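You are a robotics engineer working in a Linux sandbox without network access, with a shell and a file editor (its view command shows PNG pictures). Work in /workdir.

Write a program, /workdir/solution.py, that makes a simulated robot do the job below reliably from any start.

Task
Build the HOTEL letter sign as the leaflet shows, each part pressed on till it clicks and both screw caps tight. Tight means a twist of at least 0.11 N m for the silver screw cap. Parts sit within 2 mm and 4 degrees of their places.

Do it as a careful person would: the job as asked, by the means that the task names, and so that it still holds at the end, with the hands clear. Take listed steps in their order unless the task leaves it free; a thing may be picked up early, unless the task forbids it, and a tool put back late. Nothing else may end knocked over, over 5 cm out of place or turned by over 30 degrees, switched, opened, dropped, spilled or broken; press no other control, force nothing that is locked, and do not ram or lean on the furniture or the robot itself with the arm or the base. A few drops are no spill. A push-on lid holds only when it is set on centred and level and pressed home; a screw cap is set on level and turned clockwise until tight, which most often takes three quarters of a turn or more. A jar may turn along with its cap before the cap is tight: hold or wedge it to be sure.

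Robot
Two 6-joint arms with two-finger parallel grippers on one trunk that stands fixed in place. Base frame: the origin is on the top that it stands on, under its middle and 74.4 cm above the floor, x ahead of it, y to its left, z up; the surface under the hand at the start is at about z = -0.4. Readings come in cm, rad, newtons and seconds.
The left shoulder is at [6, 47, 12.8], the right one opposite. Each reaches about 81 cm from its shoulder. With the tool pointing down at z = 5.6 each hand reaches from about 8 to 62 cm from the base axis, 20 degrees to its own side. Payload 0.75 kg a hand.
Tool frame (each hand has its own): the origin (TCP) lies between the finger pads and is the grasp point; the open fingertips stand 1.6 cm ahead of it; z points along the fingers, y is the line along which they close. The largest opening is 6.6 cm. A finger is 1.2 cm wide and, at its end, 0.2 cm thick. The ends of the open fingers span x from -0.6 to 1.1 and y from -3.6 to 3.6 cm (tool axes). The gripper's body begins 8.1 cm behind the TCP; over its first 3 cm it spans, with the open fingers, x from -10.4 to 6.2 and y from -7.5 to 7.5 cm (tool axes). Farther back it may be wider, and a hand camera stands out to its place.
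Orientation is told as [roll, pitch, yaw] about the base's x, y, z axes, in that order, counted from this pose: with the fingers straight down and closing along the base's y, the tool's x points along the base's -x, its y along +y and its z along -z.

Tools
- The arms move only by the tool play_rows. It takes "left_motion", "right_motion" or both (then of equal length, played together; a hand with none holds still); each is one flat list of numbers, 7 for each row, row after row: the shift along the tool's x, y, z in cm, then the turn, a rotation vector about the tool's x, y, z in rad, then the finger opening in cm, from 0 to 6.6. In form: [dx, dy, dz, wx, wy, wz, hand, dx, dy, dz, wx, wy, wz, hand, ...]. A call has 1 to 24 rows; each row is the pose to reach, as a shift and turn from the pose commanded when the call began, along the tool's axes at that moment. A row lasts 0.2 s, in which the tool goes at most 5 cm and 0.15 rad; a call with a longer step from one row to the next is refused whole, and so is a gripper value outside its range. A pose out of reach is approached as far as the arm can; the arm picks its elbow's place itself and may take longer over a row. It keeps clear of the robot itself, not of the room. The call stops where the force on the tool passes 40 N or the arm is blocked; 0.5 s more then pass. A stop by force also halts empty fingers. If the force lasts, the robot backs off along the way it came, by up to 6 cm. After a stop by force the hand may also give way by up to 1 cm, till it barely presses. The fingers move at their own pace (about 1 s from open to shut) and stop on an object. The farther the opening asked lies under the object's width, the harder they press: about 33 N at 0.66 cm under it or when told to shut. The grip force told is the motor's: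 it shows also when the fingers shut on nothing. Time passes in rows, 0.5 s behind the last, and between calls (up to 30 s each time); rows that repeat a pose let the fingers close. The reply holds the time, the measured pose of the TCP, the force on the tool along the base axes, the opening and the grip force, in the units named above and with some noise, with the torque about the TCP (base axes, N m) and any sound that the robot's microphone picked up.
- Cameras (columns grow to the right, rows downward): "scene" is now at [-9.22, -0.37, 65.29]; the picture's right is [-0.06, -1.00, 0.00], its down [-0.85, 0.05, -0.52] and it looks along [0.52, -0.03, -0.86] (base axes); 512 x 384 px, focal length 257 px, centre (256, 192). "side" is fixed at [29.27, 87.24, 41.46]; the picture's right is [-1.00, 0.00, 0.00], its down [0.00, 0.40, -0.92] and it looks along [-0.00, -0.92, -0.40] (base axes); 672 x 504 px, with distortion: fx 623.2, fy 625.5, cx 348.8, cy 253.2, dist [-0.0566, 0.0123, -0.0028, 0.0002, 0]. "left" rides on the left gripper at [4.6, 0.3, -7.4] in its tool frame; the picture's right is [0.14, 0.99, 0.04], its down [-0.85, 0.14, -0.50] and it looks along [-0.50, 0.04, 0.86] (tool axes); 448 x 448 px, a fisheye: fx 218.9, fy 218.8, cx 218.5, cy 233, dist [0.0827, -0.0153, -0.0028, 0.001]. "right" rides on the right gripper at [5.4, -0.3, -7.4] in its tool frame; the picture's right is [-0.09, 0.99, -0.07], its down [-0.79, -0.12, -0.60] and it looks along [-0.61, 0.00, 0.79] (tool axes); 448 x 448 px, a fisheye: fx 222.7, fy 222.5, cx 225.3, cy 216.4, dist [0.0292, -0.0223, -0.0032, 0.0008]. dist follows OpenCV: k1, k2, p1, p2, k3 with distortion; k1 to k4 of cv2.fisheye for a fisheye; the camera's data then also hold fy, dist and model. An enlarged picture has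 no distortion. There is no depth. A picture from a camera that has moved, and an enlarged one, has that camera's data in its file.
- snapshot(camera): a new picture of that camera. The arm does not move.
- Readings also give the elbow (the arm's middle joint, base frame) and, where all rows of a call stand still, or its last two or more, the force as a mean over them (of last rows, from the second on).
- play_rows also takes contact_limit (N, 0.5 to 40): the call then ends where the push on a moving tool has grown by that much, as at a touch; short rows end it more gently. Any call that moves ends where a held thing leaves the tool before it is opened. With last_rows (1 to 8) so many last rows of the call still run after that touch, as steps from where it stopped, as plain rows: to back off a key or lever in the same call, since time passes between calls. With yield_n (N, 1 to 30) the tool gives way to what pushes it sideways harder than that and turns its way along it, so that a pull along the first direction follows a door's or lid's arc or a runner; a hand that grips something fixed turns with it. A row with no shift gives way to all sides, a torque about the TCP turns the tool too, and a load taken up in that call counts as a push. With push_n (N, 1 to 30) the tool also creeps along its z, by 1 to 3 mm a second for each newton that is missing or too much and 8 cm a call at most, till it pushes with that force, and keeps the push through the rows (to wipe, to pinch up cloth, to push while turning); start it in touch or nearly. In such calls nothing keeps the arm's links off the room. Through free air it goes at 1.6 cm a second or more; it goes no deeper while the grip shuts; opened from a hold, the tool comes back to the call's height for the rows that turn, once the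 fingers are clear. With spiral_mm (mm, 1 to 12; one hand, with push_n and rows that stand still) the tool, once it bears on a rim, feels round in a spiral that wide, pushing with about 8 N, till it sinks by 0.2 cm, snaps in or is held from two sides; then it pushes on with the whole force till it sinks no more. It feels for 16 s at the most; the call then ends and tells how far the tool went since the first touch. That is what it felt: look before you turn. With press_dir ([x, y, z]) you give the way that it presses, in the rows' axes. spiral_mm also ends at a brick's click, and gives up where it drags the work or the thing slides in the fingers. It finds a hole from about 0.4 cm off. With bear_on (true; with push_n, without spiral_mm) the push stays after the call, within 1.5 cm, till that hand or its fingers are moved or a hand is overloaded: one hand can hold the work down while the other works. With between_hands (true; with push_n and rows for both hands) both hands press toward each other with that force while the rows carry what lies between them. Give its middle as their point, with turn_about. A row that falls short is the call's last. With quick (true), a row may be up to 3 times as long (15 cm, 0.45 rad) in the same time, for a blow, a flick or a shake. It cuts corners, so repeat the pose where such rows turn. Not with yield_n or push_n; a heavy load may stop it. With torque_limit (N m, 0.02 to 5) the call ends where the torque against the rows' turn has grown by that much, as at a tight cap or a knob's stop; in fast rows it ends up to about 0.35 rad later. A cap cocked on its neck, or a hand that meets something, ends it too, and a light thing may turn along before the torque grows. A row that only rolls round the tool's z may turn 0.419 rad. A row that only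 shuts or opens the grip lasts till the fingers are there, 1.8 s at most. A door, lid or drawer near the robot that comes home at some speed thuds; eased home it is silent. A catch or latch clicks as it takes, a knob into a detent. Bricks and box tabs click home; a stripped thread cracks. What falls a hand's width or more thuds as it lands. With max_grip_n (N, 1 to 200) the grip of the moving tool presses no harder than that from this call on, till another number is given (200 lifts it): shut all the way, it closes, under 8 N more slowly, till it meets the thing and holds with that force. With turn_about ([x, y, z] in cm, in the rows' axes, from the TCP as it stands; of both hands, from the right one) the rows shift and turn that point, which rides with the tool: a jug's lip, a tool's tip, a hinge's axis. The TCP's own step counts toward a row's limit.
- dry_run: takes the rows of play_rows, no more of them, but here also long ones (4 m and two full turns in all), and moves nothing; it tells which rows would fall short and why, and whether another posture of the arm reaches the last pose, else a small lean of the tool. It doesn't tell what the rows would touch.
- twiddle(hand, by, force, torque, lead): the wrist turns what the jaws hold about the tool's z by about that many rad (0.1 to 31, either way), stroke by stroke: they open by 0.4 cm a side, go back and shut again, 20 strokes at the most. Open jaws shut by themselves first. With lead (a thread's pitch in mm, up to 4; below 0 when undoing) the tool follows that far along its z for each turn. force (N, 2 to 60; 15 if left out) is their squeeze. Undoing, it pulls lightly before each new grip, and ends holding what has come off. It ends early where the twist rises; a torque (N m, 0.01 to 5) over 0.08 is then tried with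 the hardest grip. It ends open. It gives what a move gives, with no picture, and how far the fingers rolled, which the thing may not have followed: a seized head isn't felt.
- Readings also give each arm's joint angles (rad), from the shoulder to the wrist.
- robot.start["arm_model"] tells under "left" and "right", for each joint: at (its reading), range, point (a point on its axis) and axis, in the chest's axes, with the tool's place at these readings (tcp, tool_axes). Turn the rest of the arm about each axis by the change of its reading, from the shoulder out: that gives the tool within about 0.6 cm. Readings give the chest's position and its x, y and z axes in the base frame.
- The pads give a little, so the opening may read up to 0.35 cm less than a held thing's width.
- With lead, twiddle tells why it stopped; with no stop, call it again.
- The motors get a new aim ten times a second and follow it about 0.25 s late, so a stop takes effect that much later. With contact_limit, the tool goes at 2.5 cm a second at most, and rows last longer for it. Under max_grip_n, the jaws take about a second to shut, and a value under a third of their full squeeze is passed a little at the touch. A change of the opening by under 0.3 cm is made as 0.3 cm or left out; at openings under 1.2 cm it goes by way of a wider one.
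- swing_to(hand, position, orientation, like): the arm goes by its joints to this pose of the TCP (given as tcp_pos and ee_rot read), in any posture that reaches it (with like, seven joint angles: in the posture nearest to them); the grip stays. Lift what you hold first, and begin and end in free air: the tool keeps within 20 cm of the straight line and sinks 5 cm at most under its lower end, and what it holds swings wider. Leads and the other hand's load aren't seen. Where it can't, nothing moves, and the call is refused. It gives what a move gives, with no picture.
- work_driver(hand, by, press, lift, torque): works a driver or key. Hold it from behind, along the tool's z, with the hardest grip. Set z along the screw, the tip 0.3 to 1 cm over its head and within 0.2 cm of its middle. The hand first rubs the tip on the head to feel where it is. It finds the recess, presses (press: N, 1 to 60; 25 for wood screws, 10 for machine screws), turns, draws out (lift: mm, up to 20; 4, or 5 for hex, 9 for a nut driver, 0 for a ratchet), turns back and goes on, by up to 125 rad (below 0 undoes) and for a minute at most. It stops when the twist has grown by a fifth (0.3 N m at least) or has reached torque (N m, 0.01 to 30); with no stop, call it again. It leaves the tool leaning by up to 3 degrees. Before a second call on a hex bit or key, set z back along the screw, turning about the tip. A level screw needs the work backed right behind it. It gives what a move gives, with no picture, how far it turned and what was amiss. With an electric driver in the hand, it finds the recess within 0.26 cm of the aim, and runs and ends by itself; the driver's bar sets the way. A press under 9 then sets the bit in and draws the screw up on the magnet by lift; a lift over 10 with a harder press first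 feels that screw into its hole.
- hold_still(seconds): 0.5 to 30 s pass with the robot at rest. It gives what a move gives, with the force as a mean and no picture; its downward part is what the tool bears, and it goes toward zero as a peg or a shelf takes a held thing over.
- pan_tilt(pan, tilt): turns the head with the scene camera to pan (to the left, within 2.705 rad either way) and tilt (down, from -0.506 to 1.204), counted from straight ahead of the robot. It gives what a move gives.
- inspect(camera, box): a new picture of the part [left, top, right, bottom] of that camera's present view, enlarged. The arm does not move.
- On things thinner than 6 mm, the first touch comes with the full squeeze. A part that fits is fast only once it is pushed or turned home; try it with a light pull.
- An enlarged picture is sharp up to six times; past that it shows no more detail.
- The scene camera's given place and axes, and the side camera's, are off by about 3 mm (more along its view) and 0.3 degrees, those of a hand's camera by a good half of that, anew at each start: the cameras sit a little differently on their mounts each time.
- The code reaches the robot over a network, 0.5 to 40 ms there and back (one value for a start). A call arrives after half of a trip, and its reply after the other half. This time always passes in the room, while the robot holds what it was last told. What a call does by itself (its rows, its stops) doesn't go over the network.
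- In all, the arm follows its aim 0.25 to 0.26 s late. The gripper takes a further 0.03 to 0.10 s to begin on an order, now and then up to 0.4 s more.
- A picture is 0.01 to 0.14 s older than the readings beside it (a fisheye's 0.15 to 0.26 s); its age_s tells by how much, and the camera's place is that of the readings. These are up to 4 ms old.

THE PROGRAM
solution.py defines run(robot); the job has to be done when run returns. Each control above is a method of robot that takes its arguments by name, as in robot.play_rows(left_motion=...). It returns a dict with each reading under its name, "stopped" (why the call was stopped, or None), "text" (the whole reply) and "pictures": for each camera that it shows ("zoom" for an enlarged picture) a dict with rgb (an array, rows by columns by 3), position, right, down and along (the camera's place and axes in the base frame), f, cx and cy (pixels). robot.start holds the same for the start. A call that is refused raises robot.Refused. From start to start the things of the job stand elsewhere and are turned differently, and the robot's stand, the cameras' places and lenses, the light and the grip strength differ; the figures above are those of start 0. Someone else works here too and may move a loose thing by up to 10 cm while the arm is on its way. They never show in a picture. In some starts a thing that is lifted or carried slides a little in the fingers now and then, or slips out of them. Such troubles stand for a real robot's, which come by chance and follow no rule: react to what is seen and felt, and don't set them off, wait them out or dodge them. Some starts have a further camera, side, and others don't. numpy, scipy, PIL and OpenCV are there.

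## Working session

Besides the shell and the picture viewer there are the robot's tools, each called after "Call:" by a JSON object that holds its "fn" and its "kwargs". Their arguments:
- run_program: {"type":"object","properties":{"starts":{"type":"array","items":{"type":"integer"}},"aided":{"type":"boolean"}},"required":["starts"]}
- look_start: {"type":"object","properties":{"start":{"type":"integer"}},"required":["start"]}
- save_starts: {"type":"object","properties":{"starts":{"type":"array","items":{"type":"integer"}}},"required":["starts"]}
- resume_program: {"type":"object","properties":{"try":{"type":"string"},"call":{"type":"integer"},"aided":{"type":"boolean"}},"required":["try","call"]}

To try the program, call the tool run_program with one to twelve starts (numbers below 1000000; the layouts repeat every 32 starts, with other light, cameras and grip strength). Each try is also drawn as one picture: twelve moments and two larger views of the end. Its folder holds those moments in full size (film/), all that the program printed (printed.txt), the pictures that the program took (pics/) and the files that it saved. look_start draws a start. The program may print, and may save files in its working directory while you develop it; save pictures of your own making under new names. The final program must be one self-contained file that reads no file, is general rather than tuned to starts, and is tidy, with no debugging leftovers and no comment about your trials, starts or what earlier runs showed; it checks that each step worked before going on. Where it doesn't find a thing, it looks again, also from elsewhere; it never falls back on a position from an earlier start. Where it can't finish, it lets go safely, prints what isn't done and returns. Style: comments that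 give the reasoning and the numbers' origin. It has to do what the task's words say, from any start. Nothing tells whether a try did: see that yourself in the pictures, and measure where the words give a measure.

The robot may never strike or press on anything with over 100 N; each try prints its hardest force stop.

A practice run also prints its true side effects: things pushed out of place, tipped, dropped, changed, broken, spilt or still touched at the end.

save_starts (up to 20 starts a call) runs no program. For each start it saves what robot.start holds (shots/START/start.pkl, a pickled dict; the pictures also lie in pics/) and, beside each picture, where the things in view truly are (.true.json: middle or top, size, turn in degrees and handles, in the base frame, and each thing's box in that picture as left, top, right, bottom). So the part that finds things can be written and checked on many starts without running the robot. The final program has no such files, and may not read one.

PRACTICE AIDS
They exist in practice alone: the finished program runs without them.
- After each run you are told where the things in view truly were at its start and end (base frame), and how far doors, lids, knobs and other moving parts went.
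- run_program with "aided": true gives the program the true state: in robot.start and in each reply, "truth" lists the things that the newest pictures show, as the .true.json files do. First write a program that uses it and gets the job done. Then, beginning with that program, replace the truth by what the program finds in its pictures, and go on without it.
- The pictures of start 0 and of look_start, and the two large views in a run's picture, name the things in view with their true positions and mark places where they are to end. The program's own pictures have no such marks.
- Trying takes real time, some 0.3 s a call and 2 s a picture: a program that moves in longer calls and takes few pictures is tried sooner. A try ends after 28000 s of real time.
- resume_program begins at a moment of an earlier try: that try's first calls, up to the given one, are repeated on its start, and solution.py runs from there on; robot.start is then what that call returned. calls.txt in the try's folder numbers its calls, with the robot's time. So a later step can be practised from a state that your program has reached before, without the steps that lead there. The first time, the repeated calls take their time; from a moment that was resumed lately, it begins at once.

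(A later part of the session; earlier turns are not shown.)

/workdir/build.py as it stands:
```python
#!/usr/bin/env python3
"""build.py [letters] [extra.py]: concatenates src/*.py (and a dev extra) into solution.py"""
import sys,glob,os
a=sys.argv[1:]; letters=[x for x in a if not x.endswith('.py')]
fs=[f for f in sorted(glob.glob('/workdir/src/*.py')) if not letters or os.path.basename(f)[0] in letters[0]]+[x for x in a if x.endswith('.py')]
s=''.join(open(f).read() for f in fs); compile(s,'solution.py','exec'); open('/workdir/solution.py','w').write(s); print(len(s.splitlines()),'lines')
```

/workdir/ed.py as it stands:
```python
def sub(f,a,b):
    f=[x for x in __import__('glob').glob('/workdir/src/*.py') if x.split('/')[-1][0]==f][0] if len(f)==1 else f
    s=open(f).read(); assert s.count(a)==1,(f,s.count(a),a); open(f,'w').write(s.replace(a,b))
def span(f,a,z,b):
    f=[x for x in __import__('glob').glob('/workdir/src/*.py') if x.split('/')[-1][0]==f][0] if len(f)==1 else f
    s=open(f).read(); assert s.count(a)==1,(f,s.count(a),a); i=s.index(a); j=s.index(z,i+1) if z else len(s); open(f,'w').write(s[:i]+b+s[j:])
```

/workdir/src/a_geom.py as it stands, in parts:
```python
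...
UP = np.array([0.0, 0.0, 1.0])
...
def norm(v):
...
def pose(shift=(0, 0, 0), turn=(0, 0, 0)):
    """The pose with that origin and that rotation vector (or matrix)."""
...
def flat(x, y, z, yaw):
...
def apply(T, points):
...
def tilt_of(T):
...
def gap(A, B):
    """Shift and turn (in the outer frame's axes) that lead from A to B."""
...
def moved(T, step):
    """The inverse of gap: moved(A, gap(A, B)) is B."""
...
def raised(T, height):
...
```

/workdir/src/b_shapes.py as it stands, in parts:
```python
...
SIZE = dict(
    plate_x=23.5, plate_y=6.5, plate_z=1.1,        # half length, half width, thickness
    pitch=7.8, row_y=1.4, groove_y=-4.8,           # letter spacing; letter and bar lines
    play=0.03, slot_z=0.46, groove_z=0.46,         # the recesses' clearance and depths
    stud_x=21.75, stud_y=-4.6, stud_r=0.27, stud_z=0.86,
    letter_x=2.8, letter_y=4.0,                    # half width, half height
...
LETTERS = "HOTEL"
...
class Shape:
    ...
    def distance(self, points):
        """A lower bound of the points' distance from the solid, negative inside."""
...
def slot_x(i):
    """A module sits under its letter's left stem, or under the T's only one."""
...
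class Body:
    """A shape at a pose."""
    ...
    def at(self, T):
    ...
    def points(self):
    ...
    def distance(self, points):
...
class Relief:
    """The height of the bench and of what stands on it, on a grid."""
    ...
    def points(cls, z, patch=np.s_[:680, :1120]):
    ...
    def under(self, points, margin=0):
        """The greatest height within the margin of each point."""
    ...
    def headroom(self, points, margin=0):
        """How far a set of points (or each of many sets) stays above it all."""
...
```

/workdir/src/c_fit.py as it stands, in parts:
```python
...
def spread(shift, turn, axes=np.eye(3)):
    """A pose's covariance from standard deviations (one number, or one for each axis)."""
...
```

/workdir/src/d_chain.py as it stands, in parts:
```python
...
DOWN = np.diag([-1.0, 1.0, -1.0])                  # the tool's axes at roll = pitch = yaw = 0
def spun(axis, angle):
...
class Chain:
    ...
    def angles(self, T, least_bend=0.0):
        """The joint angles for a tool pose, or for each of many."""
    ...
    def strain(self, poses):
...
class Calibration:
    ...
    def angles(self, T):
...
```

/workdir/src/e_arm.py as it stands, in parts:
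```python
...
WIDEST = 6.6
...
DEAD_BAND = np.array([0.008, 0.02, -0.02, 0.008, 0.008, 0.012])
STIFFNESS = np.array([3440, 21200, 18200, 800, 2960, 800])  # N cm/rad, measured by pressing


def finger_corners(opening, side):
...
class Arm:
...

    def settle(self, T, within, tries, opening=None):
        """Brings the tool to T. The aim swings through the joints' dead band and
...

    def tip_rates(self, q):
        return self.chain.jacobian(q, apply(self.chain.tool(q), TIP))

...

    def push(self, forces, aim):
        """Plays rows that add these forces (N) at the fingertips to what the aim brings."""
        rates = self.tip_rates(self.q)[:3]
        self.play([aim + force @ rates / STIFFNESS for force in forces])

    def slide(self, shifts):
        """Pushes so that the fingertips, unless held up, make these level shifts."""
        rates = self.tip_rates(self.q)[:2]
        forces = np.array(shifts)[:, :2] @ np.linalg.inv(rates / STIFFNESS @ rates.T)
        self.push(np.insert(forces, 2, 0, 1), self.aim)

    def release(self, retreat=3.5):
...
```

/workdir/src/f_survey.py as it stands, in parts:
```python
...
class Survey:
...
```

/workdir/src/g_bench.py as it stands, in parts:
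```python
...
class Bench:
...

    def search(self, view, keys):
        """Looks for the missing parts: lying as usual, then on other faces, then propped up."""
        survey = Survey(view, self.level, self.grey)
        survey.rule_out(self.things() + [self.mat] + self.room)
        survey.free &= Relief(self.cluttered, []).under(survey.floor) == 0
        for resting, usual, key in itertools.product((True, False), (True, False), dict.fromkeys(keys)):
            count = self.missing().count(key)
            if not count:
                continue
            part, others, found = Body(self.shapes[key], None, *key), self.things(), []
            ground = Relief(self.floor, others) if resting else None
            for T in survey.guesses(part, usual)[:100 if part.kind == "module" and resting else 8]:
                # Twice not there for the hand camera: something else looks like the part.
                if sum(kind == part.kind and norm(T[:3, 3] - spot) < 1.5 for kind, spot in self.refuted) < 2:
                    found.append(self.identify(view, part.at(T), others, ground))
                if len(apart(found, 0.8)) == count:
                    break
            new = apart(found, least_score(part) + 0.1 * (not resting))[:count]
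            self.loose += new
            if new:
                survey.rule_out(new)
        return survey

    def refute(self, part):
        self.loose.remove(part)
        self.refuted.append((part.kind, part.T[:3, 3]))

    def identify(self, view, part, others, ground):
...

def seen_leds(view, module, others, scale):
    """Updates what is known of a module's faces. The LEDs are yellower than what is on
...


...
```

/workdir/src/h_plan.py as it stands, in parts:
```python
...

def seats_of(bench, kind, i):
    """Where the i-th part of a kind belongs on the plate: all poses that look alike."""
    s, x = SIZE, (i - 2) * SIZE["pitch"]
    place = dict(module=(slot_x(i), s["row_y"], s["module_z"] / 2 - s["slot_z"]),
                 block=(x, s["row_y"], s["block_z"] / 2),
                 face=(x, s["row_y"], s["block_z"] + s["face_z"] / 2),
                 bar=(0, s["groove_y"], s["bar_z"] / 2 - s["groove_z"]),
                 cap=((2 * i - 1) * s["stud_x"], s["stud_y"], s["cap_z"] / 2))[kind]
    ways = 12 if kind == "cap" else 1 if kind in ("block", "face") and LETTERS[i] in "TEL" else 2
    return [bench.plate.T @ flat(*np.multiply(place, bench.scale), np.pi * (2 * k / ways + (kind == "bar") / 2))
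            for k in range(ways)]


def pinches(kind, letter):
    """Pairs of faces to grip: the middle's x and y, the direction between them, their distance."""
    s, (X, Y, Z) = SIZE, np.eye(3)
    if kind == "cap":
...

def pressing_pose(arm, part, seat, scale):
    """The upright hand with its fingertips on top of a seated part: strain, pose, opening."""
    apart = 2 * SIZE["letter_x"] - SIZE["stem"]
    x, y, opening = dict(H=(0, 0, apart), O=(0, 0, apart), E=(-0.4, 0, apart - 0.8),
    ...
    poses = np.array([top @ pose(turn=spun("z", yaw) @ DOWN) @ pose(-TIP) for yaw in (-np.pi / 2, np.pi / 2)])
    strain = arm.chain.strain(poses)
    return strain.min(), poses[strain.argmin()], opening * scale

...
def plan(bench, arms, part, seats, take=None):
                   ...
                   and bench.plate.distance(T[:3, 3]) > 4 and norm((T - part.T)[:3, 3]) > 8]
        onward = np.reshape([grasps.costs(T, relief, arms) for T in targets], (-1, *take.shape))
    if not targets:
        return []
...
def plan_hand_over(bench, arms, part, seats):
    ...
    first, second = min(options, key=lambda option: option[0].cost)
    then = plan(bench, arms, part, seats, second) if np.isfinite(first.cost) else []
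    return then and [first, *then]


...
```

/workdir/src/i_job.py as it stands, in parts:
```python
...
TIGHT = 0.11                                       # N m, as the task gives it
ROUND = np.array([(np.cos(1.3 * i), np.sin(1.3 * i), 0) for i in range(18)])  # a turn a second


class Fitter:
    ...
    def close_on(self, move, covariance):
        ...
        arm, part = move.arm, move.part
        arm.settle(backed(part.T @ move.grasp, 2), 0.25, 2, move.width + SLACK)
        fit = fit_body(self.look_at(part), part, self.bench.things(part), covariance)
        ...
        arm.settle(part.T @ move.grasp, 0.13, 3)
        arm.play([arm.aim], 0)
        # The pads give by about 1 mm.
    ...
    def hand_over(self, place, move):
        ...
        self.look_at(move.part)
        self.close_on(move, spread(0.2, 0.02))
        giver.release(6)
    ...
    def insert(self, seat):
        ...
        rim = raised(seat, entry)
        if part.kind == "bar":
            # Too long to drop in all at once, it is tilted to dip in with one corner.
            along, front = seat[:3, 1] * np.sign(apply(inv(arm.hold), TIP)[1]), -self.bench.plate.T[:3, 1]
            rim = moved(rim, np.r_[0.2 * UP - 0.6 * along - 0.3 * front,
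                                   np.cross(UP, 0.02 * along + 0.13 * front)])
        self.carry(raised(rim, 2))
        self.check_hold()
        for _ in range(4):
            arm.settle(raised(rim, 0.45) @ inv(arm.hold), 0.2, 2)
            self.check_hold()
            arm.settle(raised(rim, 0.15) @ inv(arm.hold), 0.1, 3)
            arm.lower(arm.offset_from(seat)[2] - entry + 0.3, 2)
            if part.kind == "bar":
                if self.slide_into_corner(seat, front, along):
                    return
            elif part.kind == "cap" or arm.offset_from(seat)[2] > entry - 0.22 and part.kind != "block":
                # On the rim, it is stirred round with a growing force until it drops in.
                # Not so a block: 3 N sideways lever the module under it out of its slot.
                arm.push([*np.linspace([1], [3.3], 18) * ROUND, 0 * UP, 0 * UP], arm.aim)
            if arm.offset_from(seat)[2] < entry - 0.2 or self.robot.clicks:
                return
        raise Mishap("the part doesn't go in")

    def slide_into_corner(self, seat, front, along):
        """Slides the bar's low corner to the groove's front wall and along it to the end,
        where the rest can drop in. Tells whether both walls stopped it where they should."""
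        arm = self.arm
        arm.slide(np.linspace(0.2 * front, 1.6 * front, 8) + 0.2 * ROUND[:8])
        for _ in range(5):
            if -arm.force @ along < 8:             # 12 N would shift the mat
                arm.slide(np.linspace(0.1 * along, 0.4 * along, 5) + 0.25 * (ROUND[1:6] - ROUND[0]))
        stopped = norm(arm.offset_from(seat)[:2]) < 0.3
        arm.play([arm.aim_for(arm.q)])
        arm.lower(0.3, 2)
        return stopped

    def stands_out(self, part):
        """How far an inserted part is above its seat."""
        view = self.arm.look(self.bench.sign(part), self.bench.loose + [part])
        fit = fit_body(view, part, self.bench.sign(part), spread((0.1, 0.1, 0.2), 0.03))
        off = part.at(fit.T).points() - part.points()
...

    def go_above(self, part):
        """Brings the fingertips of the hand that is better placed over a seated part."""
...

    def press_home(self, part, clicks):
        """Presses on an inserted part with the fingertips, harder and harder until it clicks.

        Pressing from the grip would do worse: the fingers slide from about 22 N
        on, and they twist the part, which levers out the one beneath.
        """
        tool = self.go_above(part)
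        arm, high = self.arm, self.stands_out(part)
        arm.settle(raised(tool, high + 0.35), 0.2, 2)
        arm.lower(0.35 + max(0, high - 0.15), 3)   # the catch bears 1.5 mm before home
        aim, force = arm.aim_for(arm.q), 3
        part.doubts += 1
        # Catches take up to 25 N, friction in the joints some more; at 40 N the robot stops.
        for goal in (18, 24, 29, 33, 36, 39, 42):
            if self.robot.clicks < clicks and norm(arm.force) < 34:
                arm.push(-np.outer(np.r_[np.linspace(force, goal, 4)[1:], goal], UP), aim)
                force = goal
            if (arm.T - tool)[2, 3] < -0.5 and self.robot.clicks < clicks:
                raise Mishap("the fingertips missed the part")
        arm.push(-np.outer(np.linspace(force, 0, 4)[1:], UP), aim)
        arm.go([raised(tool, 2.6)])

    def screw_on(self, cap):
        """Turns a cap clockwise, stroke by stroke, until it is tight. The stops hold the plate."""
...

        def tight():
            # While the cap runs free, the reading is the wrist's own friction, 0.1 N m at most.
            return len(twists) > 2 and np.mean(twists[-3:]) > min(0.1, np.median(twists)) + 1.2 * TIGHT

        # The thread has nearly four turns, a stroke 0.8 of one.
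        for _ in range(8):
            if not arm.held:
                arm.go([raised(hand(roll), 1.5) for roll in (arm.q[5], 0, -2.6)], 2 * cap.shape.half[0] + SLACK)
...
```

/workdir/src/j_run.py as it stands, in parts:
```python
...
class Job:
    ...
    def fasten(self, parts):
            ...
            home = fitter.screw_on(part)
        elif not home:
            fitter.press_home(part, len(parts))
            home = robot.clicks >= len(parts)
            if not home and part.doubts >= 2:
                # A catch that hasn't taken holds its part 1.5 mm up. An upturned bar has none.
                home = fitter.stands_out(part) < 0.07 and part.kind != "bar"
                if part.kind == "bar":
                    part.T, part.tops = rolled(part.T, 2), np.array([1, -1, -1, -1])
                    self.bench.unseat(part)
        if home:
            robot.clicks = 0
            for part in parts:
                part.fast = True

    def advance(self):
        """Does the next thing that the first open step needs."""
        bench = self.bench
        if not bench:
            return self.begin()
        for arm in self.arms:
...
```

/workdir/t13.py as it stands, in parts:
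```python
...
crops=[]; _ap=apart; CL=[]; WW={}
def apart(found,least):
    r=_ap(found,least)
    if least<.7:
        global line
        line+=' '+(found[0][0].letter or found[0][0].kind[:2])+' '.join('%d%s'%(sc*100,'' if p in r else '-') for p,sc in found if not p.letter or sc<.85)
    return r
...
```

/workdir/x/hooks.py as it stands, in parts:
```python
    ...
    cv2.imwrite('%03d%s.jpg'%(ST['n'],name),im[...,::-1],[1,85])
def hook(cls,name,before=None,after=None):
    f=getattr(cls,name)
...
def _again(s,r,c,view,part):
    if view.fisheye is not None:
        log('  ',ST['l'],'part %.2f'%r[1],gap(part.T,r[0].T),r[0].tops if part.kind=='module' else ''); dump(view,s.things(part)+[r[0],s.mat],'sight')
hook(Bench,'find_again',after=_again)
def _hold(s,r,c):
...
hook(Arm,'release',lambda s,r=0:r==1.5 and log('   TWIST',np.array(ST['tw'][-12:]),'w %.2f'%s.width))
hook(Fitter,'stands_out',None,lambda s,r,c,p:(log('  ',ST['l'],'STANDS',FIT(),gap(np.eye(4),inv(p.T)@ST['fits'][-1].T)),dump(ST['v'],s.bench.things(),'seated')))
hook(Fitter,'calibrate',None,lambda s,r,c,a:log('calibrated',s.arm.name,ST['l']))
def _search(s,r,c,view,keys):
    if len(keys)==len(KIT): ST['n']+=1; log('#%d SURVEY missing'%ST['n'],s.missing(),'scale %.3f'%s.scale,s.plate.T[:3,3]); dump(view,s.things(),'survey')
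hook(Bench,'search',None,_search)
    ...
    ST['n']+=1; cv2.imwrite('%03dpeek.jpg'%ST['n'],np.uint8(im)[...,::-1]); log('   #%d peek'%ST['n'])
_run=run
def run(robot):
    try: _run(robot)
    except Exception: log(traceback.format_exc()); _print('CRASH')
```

```bash
cd /workdir && cat t16.py; cat t15.py; grep -n "def load" -A6 dev.py
```

```text
from t15 import *
import t15
globals().update(vars(t15)); __name__='x'
np.set_printoptions(precision=1,suppress=True)
for s in (1,3,4,19,20,24,25,30,31):
    b=world(s); bar=[p for p in b.loose if p.kind=='bar'][0]
    for p in list(b.loose):
        if p.kind in('block','face'): p.T=seats_of(b,p.kind,LETTERS.index(p.letter))[0]; b.seated.append(p)
    b.loose=[p for p in b.loose if p.kind in('bar','cap')]
    t=time.time(); r=plan_hand_over(b,arms,bar,seats_of(b,'bar',0))
    if r:
        f,m=r; print(s,'%.1f'%plan.cost,f.arm.name,apply(f.grasp,TIP),lean(bar.T@f.grasp),lean(f.target@f.grasp),f.target[:3,3],(f.target@f.grasp)[:3,0],'|',apply(m.grasp,TIP),lean(f.target@m.grasp),(f.target@m.grasp)[:3,0],lean(m.target@m.grasp),m.last,m.target[:3,3],f.arm.chain.angles(f.target@f.grasp),m.arm.chain.angles(f.target@m.grasp),'%.1fs'%(time.time()-t))
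    else: print(s,None)
from dev import *
import time,sys,types
exec(load(*'abcdefgh'))
st=pickle.load(open('shots/0/start.pkl','rb'))
arms=[types.SimpleNamespace(name=h,chain=Chain(st['arm_model'][h],np.array(st['chest position']))) for h in('left','right')]
WW=pickle.load(open('worlds.pkl','rb'))
def world(s):
    b=Bench.__new__(Bench)
    if s in WW: T,k,_,cl,L=WW[s]
    else:
        TR=truth(s); bar=[t for t in TR if 'bar' in t['name']][0]; k=bar['size'][0]/18; z=bar['foot_top_z'][0]+1.1*k; cl=0
        v=View(pic(glob.glob(f'shots/{s}/pics/*scene.png')[0])); im=v.rgb
        c=max(cv2.findContours(((im[...,2]>im[...,0]*1.25)&(im[...,2]>im[...,1]*1.15)).astype('u1'),cv2.RETR_EXTERNAL,cv2.CHAIN_APPROX_NONE)[0],key=cv2.contourArea)[:,0]
        (x,y),(w,h),a=cv2.minAreaRect(v.on_level(c,z)[:,:2].astype('f4')); T=flat(x+.3,y,z,np.radians(a if w>h else a+90)%np.pi-np.pi); L=[]
        for t in TR:
            w=t['name'].split(); kind=w[-1]; P=flat(*(np.array(t['centre'])-[0,0,.23*(kind=='block')]),np.radians(t['yaw'])+(kind=='bar')*np.pi/2)
            if t['tilt']==90: P=rolled(P,(-1)**len(L))
            L.append((kind,w[2].upper() if len(w)==4 else '',P))
    b.scale=k; b.shapes=kit_shapes(k); b.plate=Body(b.shapes['plate',''],T,'plate'); b.mat=Body(b.shapes['mat',''],T,'mat'); b.room=surroundings(T,k); b.seated=[]; b.level=T[2,3]-1.1*k
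    b.floor=Relief(-9,[b.mat]+b.room).heights; b.cluttered=cl; b.loose=[Body(b.shapes[a,c],P,a,c) for a,c,P in L]; return b
lean=lambda T:int(round(180-np.degrees(tilt_of(T))))
if __name__=='__main__':
  for s in map(int,sys.argv[1:]):
    b=world(s); t0=time.time(); out=[]; n=0; Grasps.cache_clear()
    for kind,cnt in(('module',5),('block',5),('face',5),('bar',1),('cap',2)):
        todo=list(range(cnt))
        while todo:
            opts=[(min(direct_cost(b,arms,p,seats_of(b,kind,i)),9),i,j) for i in todo for j,p in enumerate(b.loose) if p.kind==kind and p.letter in('',LETTERS[i])]
            if not opts: break
            _,i,j=min(opts); p=b.loose[j]; todo.remove(i); o=[]
            for hop in range(5):
                m=(plan(b,arms,p,seats_of(b,kind,i)) or [None])[0]
                if not m: o.append('NONE'); break
                n+=1; o.append('%s%d/%d'%(m.arm.name[0],lean(p.T@m.grasp),lean(m.target@m.grasp))+('' if m.last else '@%d,%d'%tuple(m.target[:2,3]))+('(%.1f)'%plan.cost if not hop else '')); p.T=levelled(m.target)
                p.T=raised(p.T,-b.relief(p).headroom(apply(p.T,p.shape.corners))) if not m.last else p.T
                if m.last: break
            b.loose.remove(p); b.seated.append(p)
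            if len(o)>1 or not m or plan.cost>1.5: out.append(kind[:2]+p.letter+':'+' '.join(o))
    print(s,n,'%ds'%(time.time()-t0),' | '.join(out),flush=True)
25:def load(*names):
26-    return '\n'.join(open(f).read() for f in sorted(glob.glob('/workdir/src/*.py')) if not names or os.path.basename(f)[0] in names)
27-def draw(view,pts,k=2,im=None,col=(255,0,0)):
28-    if im is None: im=cv2.resize(view.rgb,None,fx=k,fy=k,interpolation=cv2.INTER_CUBIC).clip(0,255).astype('u1')
29-    for u in (view.project(pts)+.5)*k-.5:
30-        if 0<=u[0]<im.shape[1]-1 and 0<=u[1]<im.shape[0]-1: im[int(u[1]):int(u[1])+2,int(u[0]):int(u[0])+2]=col
31-    return im
```

```bash
cd /workdir && sed -i 's/plan\.cost/m.cost/g' t15.py && cat > t16.py <<'EOF'
from t15 import *
import t15
globals().update(vars(t15)); __name__='x'
np.set_printoptions(precision=1,suppress=True)
for s in map(int,sys.argv[1:]):
  for case in('start','upside'):
    b=world(s); bar=[p for p in b.loose if p.kind=='bar'][0]
    for p in list(b.loose):
        if p.kind in('block','face'): p.T=seats_of(b,p.kind,LETTERS.index(p.letter))[0]; b.seated.append(p)
    b.loose=[p for p in b.loose if p.kind in('bar','cap')]
    if case=='upside': bar.T=rolled(seats_of(b,'bar',0)[s%2],2); bar.tops=np.array([1,-1,-1,-1])
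    t=time.time(); o=[]
    for hop in range(7):
        r=next_moves(b,arms,bar,seats_of(b,'bar',0))
        if not r: o.append('NONE'); break
        m=r[-1]; o.append('+'.join('%s%.0f(%.1f)'%(k.arm.name[0],apply(k.grasp,TIP)[1],k.cost) for k in r)+('=' if m.last else '@%d,%d,%d'%(*m.target[:2,3],np.degrees(np.arctan2(m.target[0,1],m.target[1,1]))%180))+' t%d'%round(np.degrees(tilt_of(m.target))))
        m.part.T=m.target
        if m.last: break
    print(s,case,' | '.join(o),'%.0fs'%(time.time()-t))
EOF
OMP_NUM_THREADS=1 python3 t16.py 1 3 4
```

```text
1 start r6(6.0)+l-2(7.0)@12,-1,179 t0 | r-2(2.9)= t0 1s
1 upside l-2(1.3)@15,-2,167 t180 | l-2(0.6)@14,9,167 t180 | l-2(0.6)@15,-2,167 t180 | l-2(0.6)@14,9,167 t180 | l-2(0.6)@15,-2,167 t180 | l-2(0.6)@14,9,167 t180 | l-2(0.6)@15,-2,167 t180 6s
3 start r-6(4.8)+l2(3.7)= t0 1s
3 upside r2(1.3)@15,3,10 t180 | r2(0.6)@42,-7,27 t180 | r2(0.6)@15,3,10 t180 | r2(0.6)@42,-7,27 t180 | r2(0.6)@15,3,10 t180 | r2(0.6)@42,-7,27 t180 | r2(0.6)@15,3,10 t180 6s
4 start r-6(4.3)+l-2(5.9)= t0 1s
4 upside r2(1.3)@12,-8,6 t180 | r-2(0.6)@45,-13,55 t180 | r-2(0.6)@12,-8,6 t180 | r-2(0.6)@45,-13,55 t180 | r-2(0.6)@12,-8,6 t180 | r-2(0.6)@45,-13,55 t180 | r-2(0.6)@12,-8,6 t180 7s
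```

```bash
cd /workdir && python3 - <<'EOF'
from ed import *
sub('h','''    then = plan(bench, arms, part, seats, second) if np.isfinite(first.cost) else []
    return then and [first, *then]
''','''    if not np.isfinite(first.cost):
        return []
    then = plan(bench, arms, part, seats, second) or plan(bench, arms, part, [], second)
    return then and [first, *then]
''')
EOF
(OMP_NUM_THREADS=1 python3 t16.py 1 3 4 19 > /tmp/a &  OMP_NUM_THREADS=1 python3 t16.py 20 24 25 30 31 >/tmp/b; wait; cat /tmp/a /tmp/b)
```

```text
1 start r6(6.0)+l-2(7.0)@12,-1,179 t0 | r-2(2.9)= t0 1s
1 upside r-2(7.1)+l6(2.8)@16,0,170 t90 | r6(4.2)+l2(6.0)= t0 2s
3 start r-6(4.8)+l2(3.7)= t0 1s
3 upside l2(7.1)+r-6(2.8)@10,-18,7 t90 | r-2(0.6)@37,-23,66 t90 | r-6(6.4)+l-2(3.8)= t0 2s
4 start r-6(4.3)+l-2(5.9)= t0 1s
4 upside r2(7.1)+l-6(2.7)@18,1,171 t90 | r-6(4.1)+l-2(5.9)= t0 2s
19 start r6(5.0)+l2(3.8)= t0 1s
19 upside r-2(7.2)+l6(2.8)@40,21,124 t90 | l2(0.7)@38,1,153 t90 | r6(4.7)+l2(5.5)= t0 2s
20 start r-6(5.1)+l-2(5.1)= t0 1s
20 upside r2(7.1)+l-6(2.8)@36,1,144 t90 | r-6(4.6)+l-2(5.1)= t0 2s
24 start r-6(5.0)+l2(4.1)= t0 1s
24 upside r2(7.1)+l-6(2.8)@13,4,162 t90 | r-6(4.1)+l2(4.1)= t0 2s
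25 start r-6(4.2)+l-2(5.8)= t0 1s
25 upside l2(7.2)+r-6(2.9)@10,-18,7 t90 | r-2(0.7)@37,-23,66 t90 | r-6(6.8)+l-2(3.9)= t0 2s
30 start r-6(4.1)+l-2(5.8)= t0 1s
30 upside r2(7.2)+l-6(2.8)@13,4,162 t90 | r-6(4.2)+l-2(5.8)= t0 2s
31 start r-6(5.1)+l2(4.7)= t0 1s
31 upside r-2(7.1)+l6(2.8)@40,21,124 t90 | l2(0.6)@38,1,153 t90 | r6(4.6)+l-2(4.7)= t0 2s
```

```bash
cd /workdir && python3 - <<'EOF'
from ed import *
span('e','    def settle(','    def tip_rates','''    def settle(self, T, within, tries, opening=None, give_up=np.inf):
        """Brings the tool to T, and tells how far off it is. The aim runs ahead by
        the joints' dead band, then swings through it and dies down, which leaves
        them near its middle; what remains is taken off the next try's aim."""
        q = self.calibration.angles(T)
        aim = self.aim_for(q)
        fading = np.array([1.5, -1.3, 1.1, -0.9, 0.7, -0.5, 0])[:, None]
        ahead = np.clip(3 * (q - self.q), -0.7 * abs(DEAD_BAND), 0.7 * abs(DEAD_BAND))
        approach = list(np.linspace(self.aim_for(self.q), aim, 4)[[1, 2, 3, 3]] + ahead)
        for attempt in range(tries):
            self.play(approach + list(aim + fading * DEAD_BAND), opening)
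            error = norm(gap(self.T, T) * [1, 1, 0.5, 3, 3, 6])
            if not within < error < give_up:
                break
            aim, approach = aim + (q - self.q) / (attempt + 1.5), []
        return error

''')
span('e','    def push(','    def slide','''    def push(self, forces, aim):
        """Plays rows that add these forces (N) at the fingertips to what the aim brings."""
        self.play(list(aim + forces @ self.tip_rates(self.q)[:3] / STIFFNESS))

    def stir(self):
        """Pushes round and round with a growing force, while the wrist rolls to and fro by a degree."""
        forces = np.linspace([1], [3.3], len(ROUND)) * ROUND
        rolls = np.outer(0.03 * np.sin(0.8 * np.arange(len(ROUND))), np.eye(6)[5])
        self.push(np.pad(forces, ((0, 2), (0, 0))), self.aim + np.pad(rolls, ((0, 2), (0, 0))))

''')
sub('i',"ROUND = np.array([(np.cos(1.3 * i), np.sin(1.3 * i), 0) for i in range(18)])  # a turn a second\n","")
sub('e',"measured by pressing\n","measured by pressing\nROUND = np.array([(np.cos(1.3 * i), np.sin(1.3 * i), 0) for i in range(18)])  # rows; a turn a second\n")
# plan
span('h','    apart = 2 * SIZE["letter_x"]','    strain = arm.chain.strain(poses)','''    # The two tips press on either side of the part's middle, clear of a block's pegs.
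    x = SIZE["letter_x"] - SIZE["stem"] / 2
    a, b = scale * np.array(dict(H=((-x, 0), (x, 0)), O=((-x, 0), (x, 0)), E=((-x, 0), (1.05, 0)),
                                 L=((-1.4, 1.9), (0.85, -2.85))).get(part.letter, ((0, 0), (0, 0))))
    top = seat @ flat(*(a + b) / 2, part.shape.half[2], np.arctan2(*(b - a)[::-1]))
    poses = np.array([top @ pose(turn=spun("z", yaw) @ DOWN) @ pose(-TIP) for yaw in (-np.pi / 2, np.pi / 2)])
''')
sub('h','poses[strain.argmin()], opening * scale','poses[strain.argmin()], norm(b - a)')
span('h','def seats_of','def pinches','''def seats_of(bench, kind, i):
    """Where the i-th part of a kind belongs: all poses that look alike."""
    s, base = SIZE, bench.plate
    if kind == "face":
        base = next(part for part in bench.seated if (part.kind, part.letter) == ("block", LETTERS[i]))
    place = dict(module=(slot_x(i), s["row_y"], s["module_z"] / 2 - s["slot_z"]),
                 block=((i - 2) * s["pitch"], s["row_y"], s["block_z"] / 2),
                 face=(0, 0, (s["block_z"] + s["face_z"]) / 2),
                 bar=(0, s["groove_y"], s["bar_z"] / 2 - s["groove_z"]),
                 cap=((2 * i - 1) * s["stud_x"], s["stud_y"], s["cap_z"] / 2))[kind]
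    ways = 12 if kind == "cap" else 1 if kind in ("block", "face") and LETTERS[i] in "TEL" else 2
    return [base.T @ flat(*np.multiply(place, bench.scale), np.pi * (2 * k / ways + (kind == "bar") / 2))
            for k in range(ways)]


''')
sub('h','''        onward = np.reshape([grasps.costs(T, relief, arms) for T in targets], (-1, *take.shape))
''','''        # Chance has a say, so that a part doesn't go to and fro between two bad places.
        onward = np.reshape([grasps.costs(T, relief, arms) + np.random.rand() for T in targets],
                            (-1, *take.shape))
''')
sub('h','def pressing_pose(','''def opening_for(move, relief):
    """An opening that leaves the fingers as much room on their outside as on their inside."""
    slack = SLACK
    while slack < 1.8:
        ends = apply(move.grasp, hand_points(move.width + 2 * slack - 0.4)[0])
        if (move.part.shape.distance(ends).min() < 0.1
                or relief.headroom(apply(move.part.T, ends), 0.125) < 0.15):
            break
        slack += 0.2
    return min(move.width + slack, WIDEST)


def pressing_pose(''')
# fitter
span('i','        arm.settle(backed(part.T @ move.grasp, 2)','        arm.play([arm.aim], 0)','''        opening = opening_for(move, self.bench.relief(part))
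        for _ in range(3):
            arm.settle(backed(part.T @ move.grasp, 2), 0.25, 2, opening)
            fit = fit_body(self.look_at(part), part, self.bench.things(part), covariance)
            if fit.score < least_score(part) - 0.2:
                raise Mishap("the part has just been moved")
            part.T = fit.T
            if arm.settle(part.T @ move.grasp, 0.13, 3, give_up=0.6) < 0.35:
                break
        else:
            raise Mishap("the fingers don't get round the part")
''')
sub('i','self.close_on(move, spread(0.2, 0.02))','self.close_on(move, spread((0.2, 0.2, 0.03), 0.02, self.arm.T))')
span('i','            if part.kind == "bar":\n                if self.slide','    def go_above','''            if part.kind == "bar":
                inside = self.slide_into_corner(seat, front, along)
            else:
                # On the rim, it is stirred until it drops in. Not so a block:
                # 3 N sideways lever the module under it out of its slot.
                if part.kind == "cap" or arm.offset_from(seat)[2] > entry - 0.22 and part.kind != "block":
                    arm.stir()
                inside = arm.offset_from(seat)[2] < entry - 0.2 and norm(arm.offset_from(seat)[:2]) < 0.3
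            if inside or self.robot.clicks:
                return
        raise Mishap("the part doesn't go in")

    def slide_into_corner(self, seat, front, along):
        """Slides the bar's low corner to the groove's front wall and along it to the end,
        where the rest can drop in. Tells whether both walls have stopped it."""
        arm = self.arm
        arm.slide(np.linspace(0.2 * front, 1.6 * front, 8) + 0.2 * ROUND[:8])
        for _ in range(10):
            before = arm.offset_from(seat)
            if abs(before @ front) > 0.4 or before @ along > 0.8:
                break
            arm.slide(np.linspace(0.1 * along, 0.4 * along, 5) + 0.25 * (ROUND[1:6] - ROUND[0]))
            # Friction alone reads up to 6 N; 12 N would shift the mat.
            if -arm.force @ along > 8 and (arm.offset_from(seat) - before) @ along < 0.12:
                arm.play([arm.aim_for(arm.q)])
                arm.lower(0.3, 2)
                return True
        return False

    def seen_in_seat(self, part):
        """The pose in which the hand camera sees an inserted part; None if it isn't in its seat."""
        view = self.arm.look(self.bench.sign(part), self.bench.loose + [part])
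        fit = fit_body(view, part, self.bench.sign(part), spread((0.1, 0.1, 0.2), 0.03))
        off = part.at(fit.T).points() - part.points()
        if (fit.score > least_score(part) and norm(off[:, :2]).max() < 0.35
                and abs(off[:, 2].mean()) < ENTRY[part.kind] - 0.1):
            return fit.T
        return None

    def stands_out(self, part):
        """How far an inserted part is above its seat."""
        T = self.seen_in_seat(part)
        if T is None:
            part.doubts += 1
            raise Mishap("the part isn't in its seat")
        return (T - part.T)[2, 3]

''')
span('i','    def press_home','    def screw_on','''    def press_home(self, part, clicks):
        """Presses on an inserted part with the fingertips, harder and harder until it clicks.
        Tells how far above its seat the fingertips found it in the end.

        Pressing from the grip would do worse: the fingers slide from about 22 N
        on, and they twist the part, which levers out the one beneath.
        """
        tool = self.go_above(part)
        arm, high = self.arm, max(self.stands_out(part), 0.15)  # the catch bears 1.5 mm before home
        arm.settle(raised(tool, high + 0.35), 0.2, 2)
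        arm.lower(high + 0.2, 3)
        aim, force = arm.aim_for(arm.q), 3
        part.doubts += 1
        # Catches take up to 25 N, friction in the joints some more; at 40 N the robot stops.
        for goal in (18, 24, 29, 33, 36, 39, 42):
            if self.robot.clicks < clicks and norm(arm.force) < 33 and high > -0.5:
                arm.push(-np.outer(np.r_[np.linspace(force, goal, 4)[1:], goal], UP), aim)
                force, high = goal, (arm.T - tool)[2, 3]
        arm.push(-np.outer(np.linspace(force, 0, 4)[1:], UP), aim)
        arm.go([raised(tool, 2.6)])
        return high

''')
span('i','        def tight():','        # The thread has nearly','''        def tight():
            # While the cap runs free, the reading is the wrist's own friction, 0.1 N m at
            # most, with a noise of 0.03. A weak grip slips on the cap at little over TIGHT.
            net = np.array(twists) - min(0.1, np.median(twists or 0))
            return net[-2:].sum() / 2 > TIGHT + 0.07 or net[-8:].sum() / 8 > TIGHT

''')
# job
span('j','        elif not home:\n','    def advance','''        elif not home:
            height = fitter.press_home(part, len(parts))
            home = robot.clicks >= len(parts)
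            if not home and part.doubts >= 2 and abs(height) < 0.15:
                if part.kind == "bar":
                    # Twice down to the groove's floor with no click: it is upside down.
                    part.T, part.tops = rolled(part.T, 2), np.array([1, -1, -1, -1])
                    return self.bench.unseat(part)
                home = fitter.stands_out(part) < 0.07  # a catch that hasn't taken lifts it again
            seen = fitter.seen_in_seat(part) if home and part.kind == "block" else None
            if seen is not None:
                # A block may sit a degree askew, which is more than its face's play.
                part.T = moved(part.T, gap(part.T, seen) * [1, 1, 0, 0, 0, 1])
        if home:
            robot.clicks = 0
            for part in parts:
                part.fast = True

''')
span('j','def run(robot)','    todo =','''def run(robot):
    job, trouble = Job(robot), False
    # A part takes two to five actions; after 25 with no part gained, the job is given up.
    actions = collections.Counter()
    while max(actions.values(), default=0) < 30:
        still_open = len(job.open_seats())
        actions[still_open] += 1
        try:
            if trouble:
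                job.recover()
                trouble = False
            if still_open and actions[still_open] <= 25:
                job.advance()
            else:
                if job.fitter:
                    job.fitter.use(None)
                break
        except Mishap as mishap:
            print("Trying anew:", mishap)
            trouble = True
''')
span('g','    def search(self','    def refute','''    def search(self, view, keys):
        """Looks for the missing parts: lying as usual, then on other faces, then propped up.
        Doubtful finds wait until the sure ones have been made."""
        survey, found = Survey(view, self.level, self.grey), collections.defaultdict(list)
        survey.rule_out(self.things() + [self.mat] + self.room)
        survey.free &= Relief(self.cluttered, []).under(survey.floor) == 0
        for way, key in itertools.product(("usual", "other", "propped", "doubtful"), dict.fromkeys(keys)):
            count = self.missing().count(key)
            if not count:
                continue
            part, others = Body(self.shapes[key], None, *key), self.things()
            ground = None if way == "propped" else Relief(self.floor, others)
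            guesses = [] if way == "doubtful" else survey.guesses(part, way != "other")
            for T in guesses[:100 if part.kind == "module" and ground else 8]:
                # Twice not there for the hand camera: something else looks like the part.
                if sum(kind == part.kind and norm(T[:3, 3] - spot) < 1.5 for kind, spot in self.refuted) < 2:
                    guess, score = self.identify(view, part.at(T), others, ground)
                    found[key].append((guess, score - 0.1 * (not ground)))
                if len(apart(found[key], 0.8)) == count:
                    break
            new = apart(found[key], least_score(part) + 0.12 * (way != "doubtful"), self.loose)[:count]
            self.loose += new
            if new:
                survey.rule_out(new)
        return survey

''')
span('g','def apart(','def seen_leds','''def apart(found, least, known=()):
    """Of (part, score) pairs, the good parts that overlap no known or better one, best first."""
    parts = []
    for part, score in sorted(found, key=lambda pair: -pair[1]):
        if score > least and all(other.distance(part.points()).min() > -0.2
                                 and norm(gap(other.T, part.T)[:3]) > 1 for other in [*known, *parts]):
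            parts.append(part)
    return parts


''')
h='/workdir/x/hooks.py'
sub(h,"hook(Fitter,'stands_out'","hook(Fitter,'seen_in_seat'")
sub(h,"dump(view,s.things(part)+[r[0],s.mat],'sight')","""dump(view,s.things(part)+[r[0],s.mat],'sight')
        keep(s,view,'%03d'%ST['n'])""")
sub(h,"def hook(","""def keep(s,view,name):
    v=dict(vars(view)); v['rgb']=np.uint8(v['rgb']); [v.pop(k,0) for k in('field','fit')]
    pickle.dump((v,s.plate.T,s.scale,s.grey,np.packbits(np.uint8(s.cluttered)),[[(p.kind,p.letter,p.T) for p in L] for L in(s.loose,s.seated)]),open(name+'.pkl','wb'))
def hook(""")
sub(h,"dump(view,s.things(),'survey')","dump(view,s.things(),'survey'); keep(s,view,'%03ds'%ST['n'])")
sub(h,"_run=run","""SET=open('settle.txt','w')
hook(Arm,'settle',lambda s,T,*a,**k:ST.update(goal=s.calibration.angles(T),att=0,desc=int('give_up' in k)),lambda s,r,c,*a,**k:(ST.pop('goal'),r>.35 and log('   settle off %.2f'%r)))
def _play(s,r,c,*a,**k):
    if 'goal' in ST: _print(ST['t'],int(s.name=='left'),ST['desc'],ST['att'],*ST['goal'],*(s.aim-s.aim_for(ST['goal'])),*(s.q-ST['goal']),file=SET,flush=True); ST['att']+=1
hook(Arm,'play',None,_play)
_run=run""")
EOF
./build.py x/hooks.py; sed -i 's/def apart(found,least):/def apart(found,least,known=()):/; s/r=_ap(found,least)/r=_ap(found,least,known)/; s/if least<.7:/if least!=.8 and found:/; s/if not p.letter or sc<.85/if p in r and sc<.83 or p not in r and sc>.6/' t13.py; OMP_NUM_THREADS=1 timeout 550 python3 t13.py | cut -c1-200
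```

```text
2209 lines
0 10  ca82 78 [] []
1 9  ca81 72 [] []
11 9  ca73 72 [] []
17 10  ca73 [] []
2 10  ca70 [] []
3 9  ca72 75 [] []
30 11  ca79 [] []
7 11  ca ca87- ca87- ca87- 51 [] []
24 11  ca70 71 [] []
5 13  ca82 82 [] []
8 13  ca79 79 [('bar', '', np.float64(0.3), 45, 0)] []
```

```bash
cd /workdir && python3 - <<'EOF'
from ed import *
sub('g','("usual", "other", "propped", "doubtful")','("usual", "other", "doubtful", "propped")')
sub('g','0.12 * (way != "doubtful")','0.12 * (way in ("usual", "other"))')
sub('g','''"""Looks for the missing parts: lying as usual, then on other faces, then propped up.
        Doubtful finds wait until the sure ones have been made."""''','''"""Looks for the missing parts: lying as usual, then on other faces. Only then
        does it take doubtful finds, and last of all parts that are propped up."""''')
EOF
./build.py x/hooks.py; df -h . | tail -1
```

```text
2209 lines
/dev/vda        252G  2.8G   79G   4% /
```

Call:
{"fn": "run_program", "kwargs": {"starts": [33,56,36,40]}}

```text
start 33: the program ran to its end; ended at 1703 s after 927 calls; force stops 0; side effects: none; picture: runs/021_start33/film.png
truly, at the start (base frame, cm): grey light module middle [50.1, 25.4, 1.0], turned 109.0 degrees; grey light module middle [41.7, 15.7, 1.0], turned -76.0 degrees; grey light module middle [46.6, 7.0, 1.0], turned -76.0 degrees; grey light module middle [47.0, 13.5, 1.0], turned -95.0 degrees; grey light module middle [49.9, -8.5, 1.0], turned -135.0 degrees; white letter h block middle [40.9, 2.6, 1.7], turned -53.0 degrees; white letter o block middle [41.4, -6.1, 1.7], turned -73.0 degrees; white letter t block middle [43.6, 30.6, 1.7], turned 82.0 degrees; white letter e block middle [37.0, 22.4,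 1.7], turned 176.0 degrees; white letter l block middle [40.5, 9.2, 1.7], turned -95.0 degrees; yellow letter h face middle [38.0, -15.2, 0.9], turned 9.0 degrees; yellow letter o face middle [44.9, -39.7, 0.9], turned -69.0 degrees; yellow letter t face middle [42.3, -31.2, 0.9], turned 108.0 degrees; yellow letter e face middle [41.6, -24.4, 0.9], turned 102.0 degrees; yellow letter l face middle [25.5, -39.8, 0.9], turned -62.0 degrees; red light bar middle [51.2, -21.4, 1.0], turned -94.0 degrees
truly, at the end (base frame, cm): grey light module middle [27.9, 10.1, 1.8], turned 91.0 degrees; grey light module middle [28.5, -19.9, 1.8], turned 91.0 degrees; grey light module middle [28.3, -12.4, 1.8], turned 91.0 degrees; grey light module middle [28.1, 2.6, 1.8], turned 91.0 degrees; grey light module middle [28.2, -6.7, 1.8], turned 91.0 degrees; white letter h block middle [28.0, 8.3, 2.9], turned 91.0 degrees; white letter o block middle [28.1, 0.8, 2.9], turned -89.0 degrees; white letter t block middle [28.2, -6.7, 2.9], turned -89.0 degrees; white letter e block middle [28.4, -14.2, 2.9], turned -89.0 degrees; white letter l block middle [28.5, -21.7, 2.9], turned -89.0 degrees; yellow letter h face middle [28.0, 8.3, 4.2], turned 91.0 degrees; yellow letter o face middle [28.1, 0.8, 4.2], turned -89.0 degrees; yellow letter t face middle [28.2, -6.7, 4.2], turned -89.0 degrees; yellow letter e face middle [28.4, -14.2, 4.2], turned -89.0 degrees; yellow letter l face middle [28.5, -21.7, 4.2], turned -89.0 degrees; red light bar middle [22.3, -6.8, 1.9], turned 91.0 degrees
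The sign is built.

start 56: the program ran to its end; ended at 1521 s after 809 calls; force stops 0; side effects: none; picture: runs/021_start56/film.png
truly, at the start (base frame, cm): grey light module middle [51.0, 22.0, 0.6], turned -68.0 degrees; grey light module middle [51.1, 18.6, 0.6], turned 116.0 degrees; grey light module middle [49.0, 11.2, 0.6], turned -151.0 degrees; grey light module middle [51.7, 4.8, 0.6], turned 167.0 degrees; grey light module middle [51.1, -3.4, 0.6], turned 177.0 degrees; white letter h block middle [42.4, 20.2, 1.2], turned 95.0 degrees; white letter o block middle [36.6, 31.2, 1.2], turned -116.0 degrees; white letter t block middle [42.9, -5.0, 1.2], turned -77.0 degrees; white letter e block middle [44.3, 4.0, 1.2], turned -111.0 degrees; white letter l block middle [42.3, 12.3, 1.2], turned 103.0 degrees; yellow letter h face middle [46.8, -38.6, 0.4], turned 145.0 degrees; yellow letter o face middle [42.4, -13.1, 0.4], turned -105.0 degrees; yellow letter t face middle [44.9, -19.7, 0.4], turned 94.0 degrees; yellow letter e face middle [35.5, -43.4, 0.0], turned 89.0 degrees; yellow letter l face middle [32.6, -33.2, 0.4], turned -73.0 degrees; red light bar middle [51.8, -19.7, 0.5], turned 98.0 degrees
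truly, at the end (base frame, cm): grey light module middle [30.0, 4.6, 1.2], turned 93.0 degrees; grey light module middle [29.6, 11.9, 1.2], turned -87.0 degrees; grey light module middle [30.8, -10.0, 1.2], turned -87.0 degrees; grey light module middle [30.5, -4.4, 1.2], turned -87.0 degrees; grey light module middle [31.2, -17.3, 1.2], turned 93.0 degrees; white letter h block middle [29.7, 10.2, 2.3], turned 93.0 degrees; white letter o block middle [30.1, 2.9, 2.3], turned -87.0 degrees; white letter t block middle [30.5, -4.4, 2.3], turned -87.0 degrees; white letter e block middle [30.9, -11.7, 2.3], turned -87.0 degrees; white letter l block middle [31.3, -19.0, 2.3], turned -86.0 degrees; yellow letter h face middle [29.7, 10.2, 3.6], turned -87.0 degrees; yellow letter o face middle [30.1, 2.9, 3.6], turned -87.0 degrees; yellow letter t face middle [30.5, -4.4, 3.6], turned -87.0 degrees; yellow letter e face middle [46.2, 1.8, 2.5], turned 175.0 degrees; yellow letter l face middle [31.3, -19.0, 3.6], turned -86.0 degrees; red light bar middle [41.2, 22.4, 0.5], turned 145.0 degrees
Not done: face 4, bar 1, cap 1, cap 2

start 36: the program ran to its end; ended at 1580 s after 880 calls; force stops 0; side effects: none; picture: runs/021_start36/film.png
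truly, at the start (base frame, cm): grey light module middle [41.5, 19.1, 1.4], turned 130.0 degrees; grey light module middle [50.5, 17.3, 1.4], turned 1.0 degrees; grey light module middle [50.6, 12.3, 1.4], turned -114.0 degrees; grey light module middle [50.3, 3.5, 1.4], turned 53.0 degrees; grey light module middle [50.2, -0.5, 1.4], turned 42.0 degrees; white letter h block middle [42.5, 3.8, 2.0], turned 12.0 degrees; white letter o block middle [43.9, -4.5, 2.0], turned 86.0 degrees; white letter t block middle [40.9, 32.9, 2.0], turned -176.0 degrees; white letter e block middle [51.5, 37.1, 1.2], turned -140.0 degrees; white letter l block middle [39.2, 11.4, 2.0], turned 116.0 degrees; yellow letter h face middle [46.1, -41.5, 1.0], turned -137.0 degrees; yellow letter o face middle [42.7, -19.3, 1.2], turned -79.0 degrees; yellow letter t face middle [41.7, -12.1, 1.2], turned 91.0 degrees; yellow letter e face middle [29.9, -40.8, 1.2], turned -67.0 degrees; yellow letter l face middle [44.9, -29.4, 1.2], turned -95.0 degrees; red light bar middle [50.8, -18.3, 1.3], turned -80.0 degrees
truly, at the end (base frame, cm): grey light module middle [29.7, 3.8, 2.1], turned 96.0 degrees; grey light module middle [29.0, 11.0, 2.1], turned 95.0 degrees; grey light module middle [31.1, -10.7, 2.1], turned -84.0 degrees; grey light module middle [31.8, -17.9, 2.2], turned -84.0 degrees; grey light module middle [30.5, -5.2, 2.2], turned -84.0 degrees; white letter h block middle [29.2, 9.2, 3.1], turned -84.0 degrees; white letter o block middle [29.9, 2.0, 3.1], turned -84.0 degrees; white letter t block middle [30.6, -5.2, 3.1], turned -85.0 degrees; white letter e block middle [31.3, -12.4, 3.1], turned -83.0 degrees; white letter l block middle [31.9, -19.6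, 3.1], turned -83.0 degrees; yellow letter h face middle [29.2, 9.2, 4.4], turned 96.0 degrees; yellow letter o face middle [29.9, 2.0, 4.4], turned -84.0 degrees; yellow letter t face middle [30.6, -5.2, 4.4], turned -84.0 degrees; yellow letter e face middle [31.3, -12.4, 4.4], turned -83.0 degrees; yellow letter l face middle [31.9, -19.6, 4.4], turned -83.0 degrees; red light bar middle [24.8, -5.7, 2.2], turned 95.0 degrees
The sign is built.

start 40: the program ran to its end; ended at 344 s after 223 calls; force stops 0; side effects: none; picture: runs/021_start40/film.png
truly, at the start (base frame, cm): grey light module middle [58.2, 50.6, 1.6], turned 43.0 degrees; grey light module middle [56.0, 38.7, 1.6], turned 99.0 degrees; grey light module middle [54.3, 32.8, 1.6], turned -95.0 degrees; grey light module middle [55.4, 20.1, 1.6], turned -6.0 degrees; grey light module middle [50.2, 17.9, 1.6], turned -146.0 degrees; white letter h block middle [44.1, 26.5, 2.2], turned -97.0 degrees; white letter o block middle [42.5, 17.9, 2.2], turned -139.0 degrees; white letter t block middle [41.6, 52.9, 2.2], turned 137.0 degrees; white letter e block middle [44.3, 43.1, 2.2], turned -104.0 degrees; white letter l block middle [46.1, 35.2, 2.2], turned 89.0 degrees; yellow letter h face middle [43.8, 8.8, 1.4], turned 81.0 degrees; yellow letter o face middle [40.9, 0.5, 1.4], turned 61.0 degrees; yellow letter t face middle [34.5, -17.6, 1.4], turned -23.0 degrees; yellow letter e face middle [20.5, -14.2, 1.4], turned 134.0 degrees; yellow letter l face middle [40.1, -7.1, 1.4], turned -97.0 degrees; red light bar middle [51.4, 1.4, 1.7], turned 83.0 degrees
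truly, at the end (base frame, cm): grey light module middle [32.9, 35.4, 2.3], turned 85.0 degrees; grey light module middle [31.3, 18.6, 2.3], turned -95.0 degrees; grey light module middle [32.2, 27.8, 2.3], turned -95.0 degrees; grey light module middle [30.8, 12.8, 2.3], turned 85.0 degrees; grey light module middle [50.6, 14.9, 1.6], turned -147.0 degrees; white letter h block middle [44.1, 26.5, 2.2], turned -97.0 degrees; white letter o block middle [42.5, 17.9, 2.2], turned -139.0 degrees; white letter t block middle [41.6, 52.9, 2.2], turned 137.0 degrees; white letter e block middle [44.3, 43.1, 2.2], turned -104.0 degrees; white letter l block middle [46.1, 35.2, 2.2], turned 89.0 degrees; yellow letter h face middle [43.8, 8.8, 1.4], turned 81.0 degrees; yellow letter o face middle [40.9, 0.5, 1.4], turned 61.0 degrees; yellow letter t face middle [34.5, -17.6, 1.4], turned -23.0 degrees; yellow letter e face middle [20.5, -14.2, 1.4], turned 134.0 degrees; yellow letter l face middle [40.1, -7.1, 1.4], turned -97.0 degrees; red light bar middle [51.4, 1.4, 1.7], turned 83.0 degrees
Not done: module 5, block 1, block 2, block 3, block 4, block 5, face 1, face 2, face 3, face 4, face 5, bar 1, cap 1, cap 2
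```

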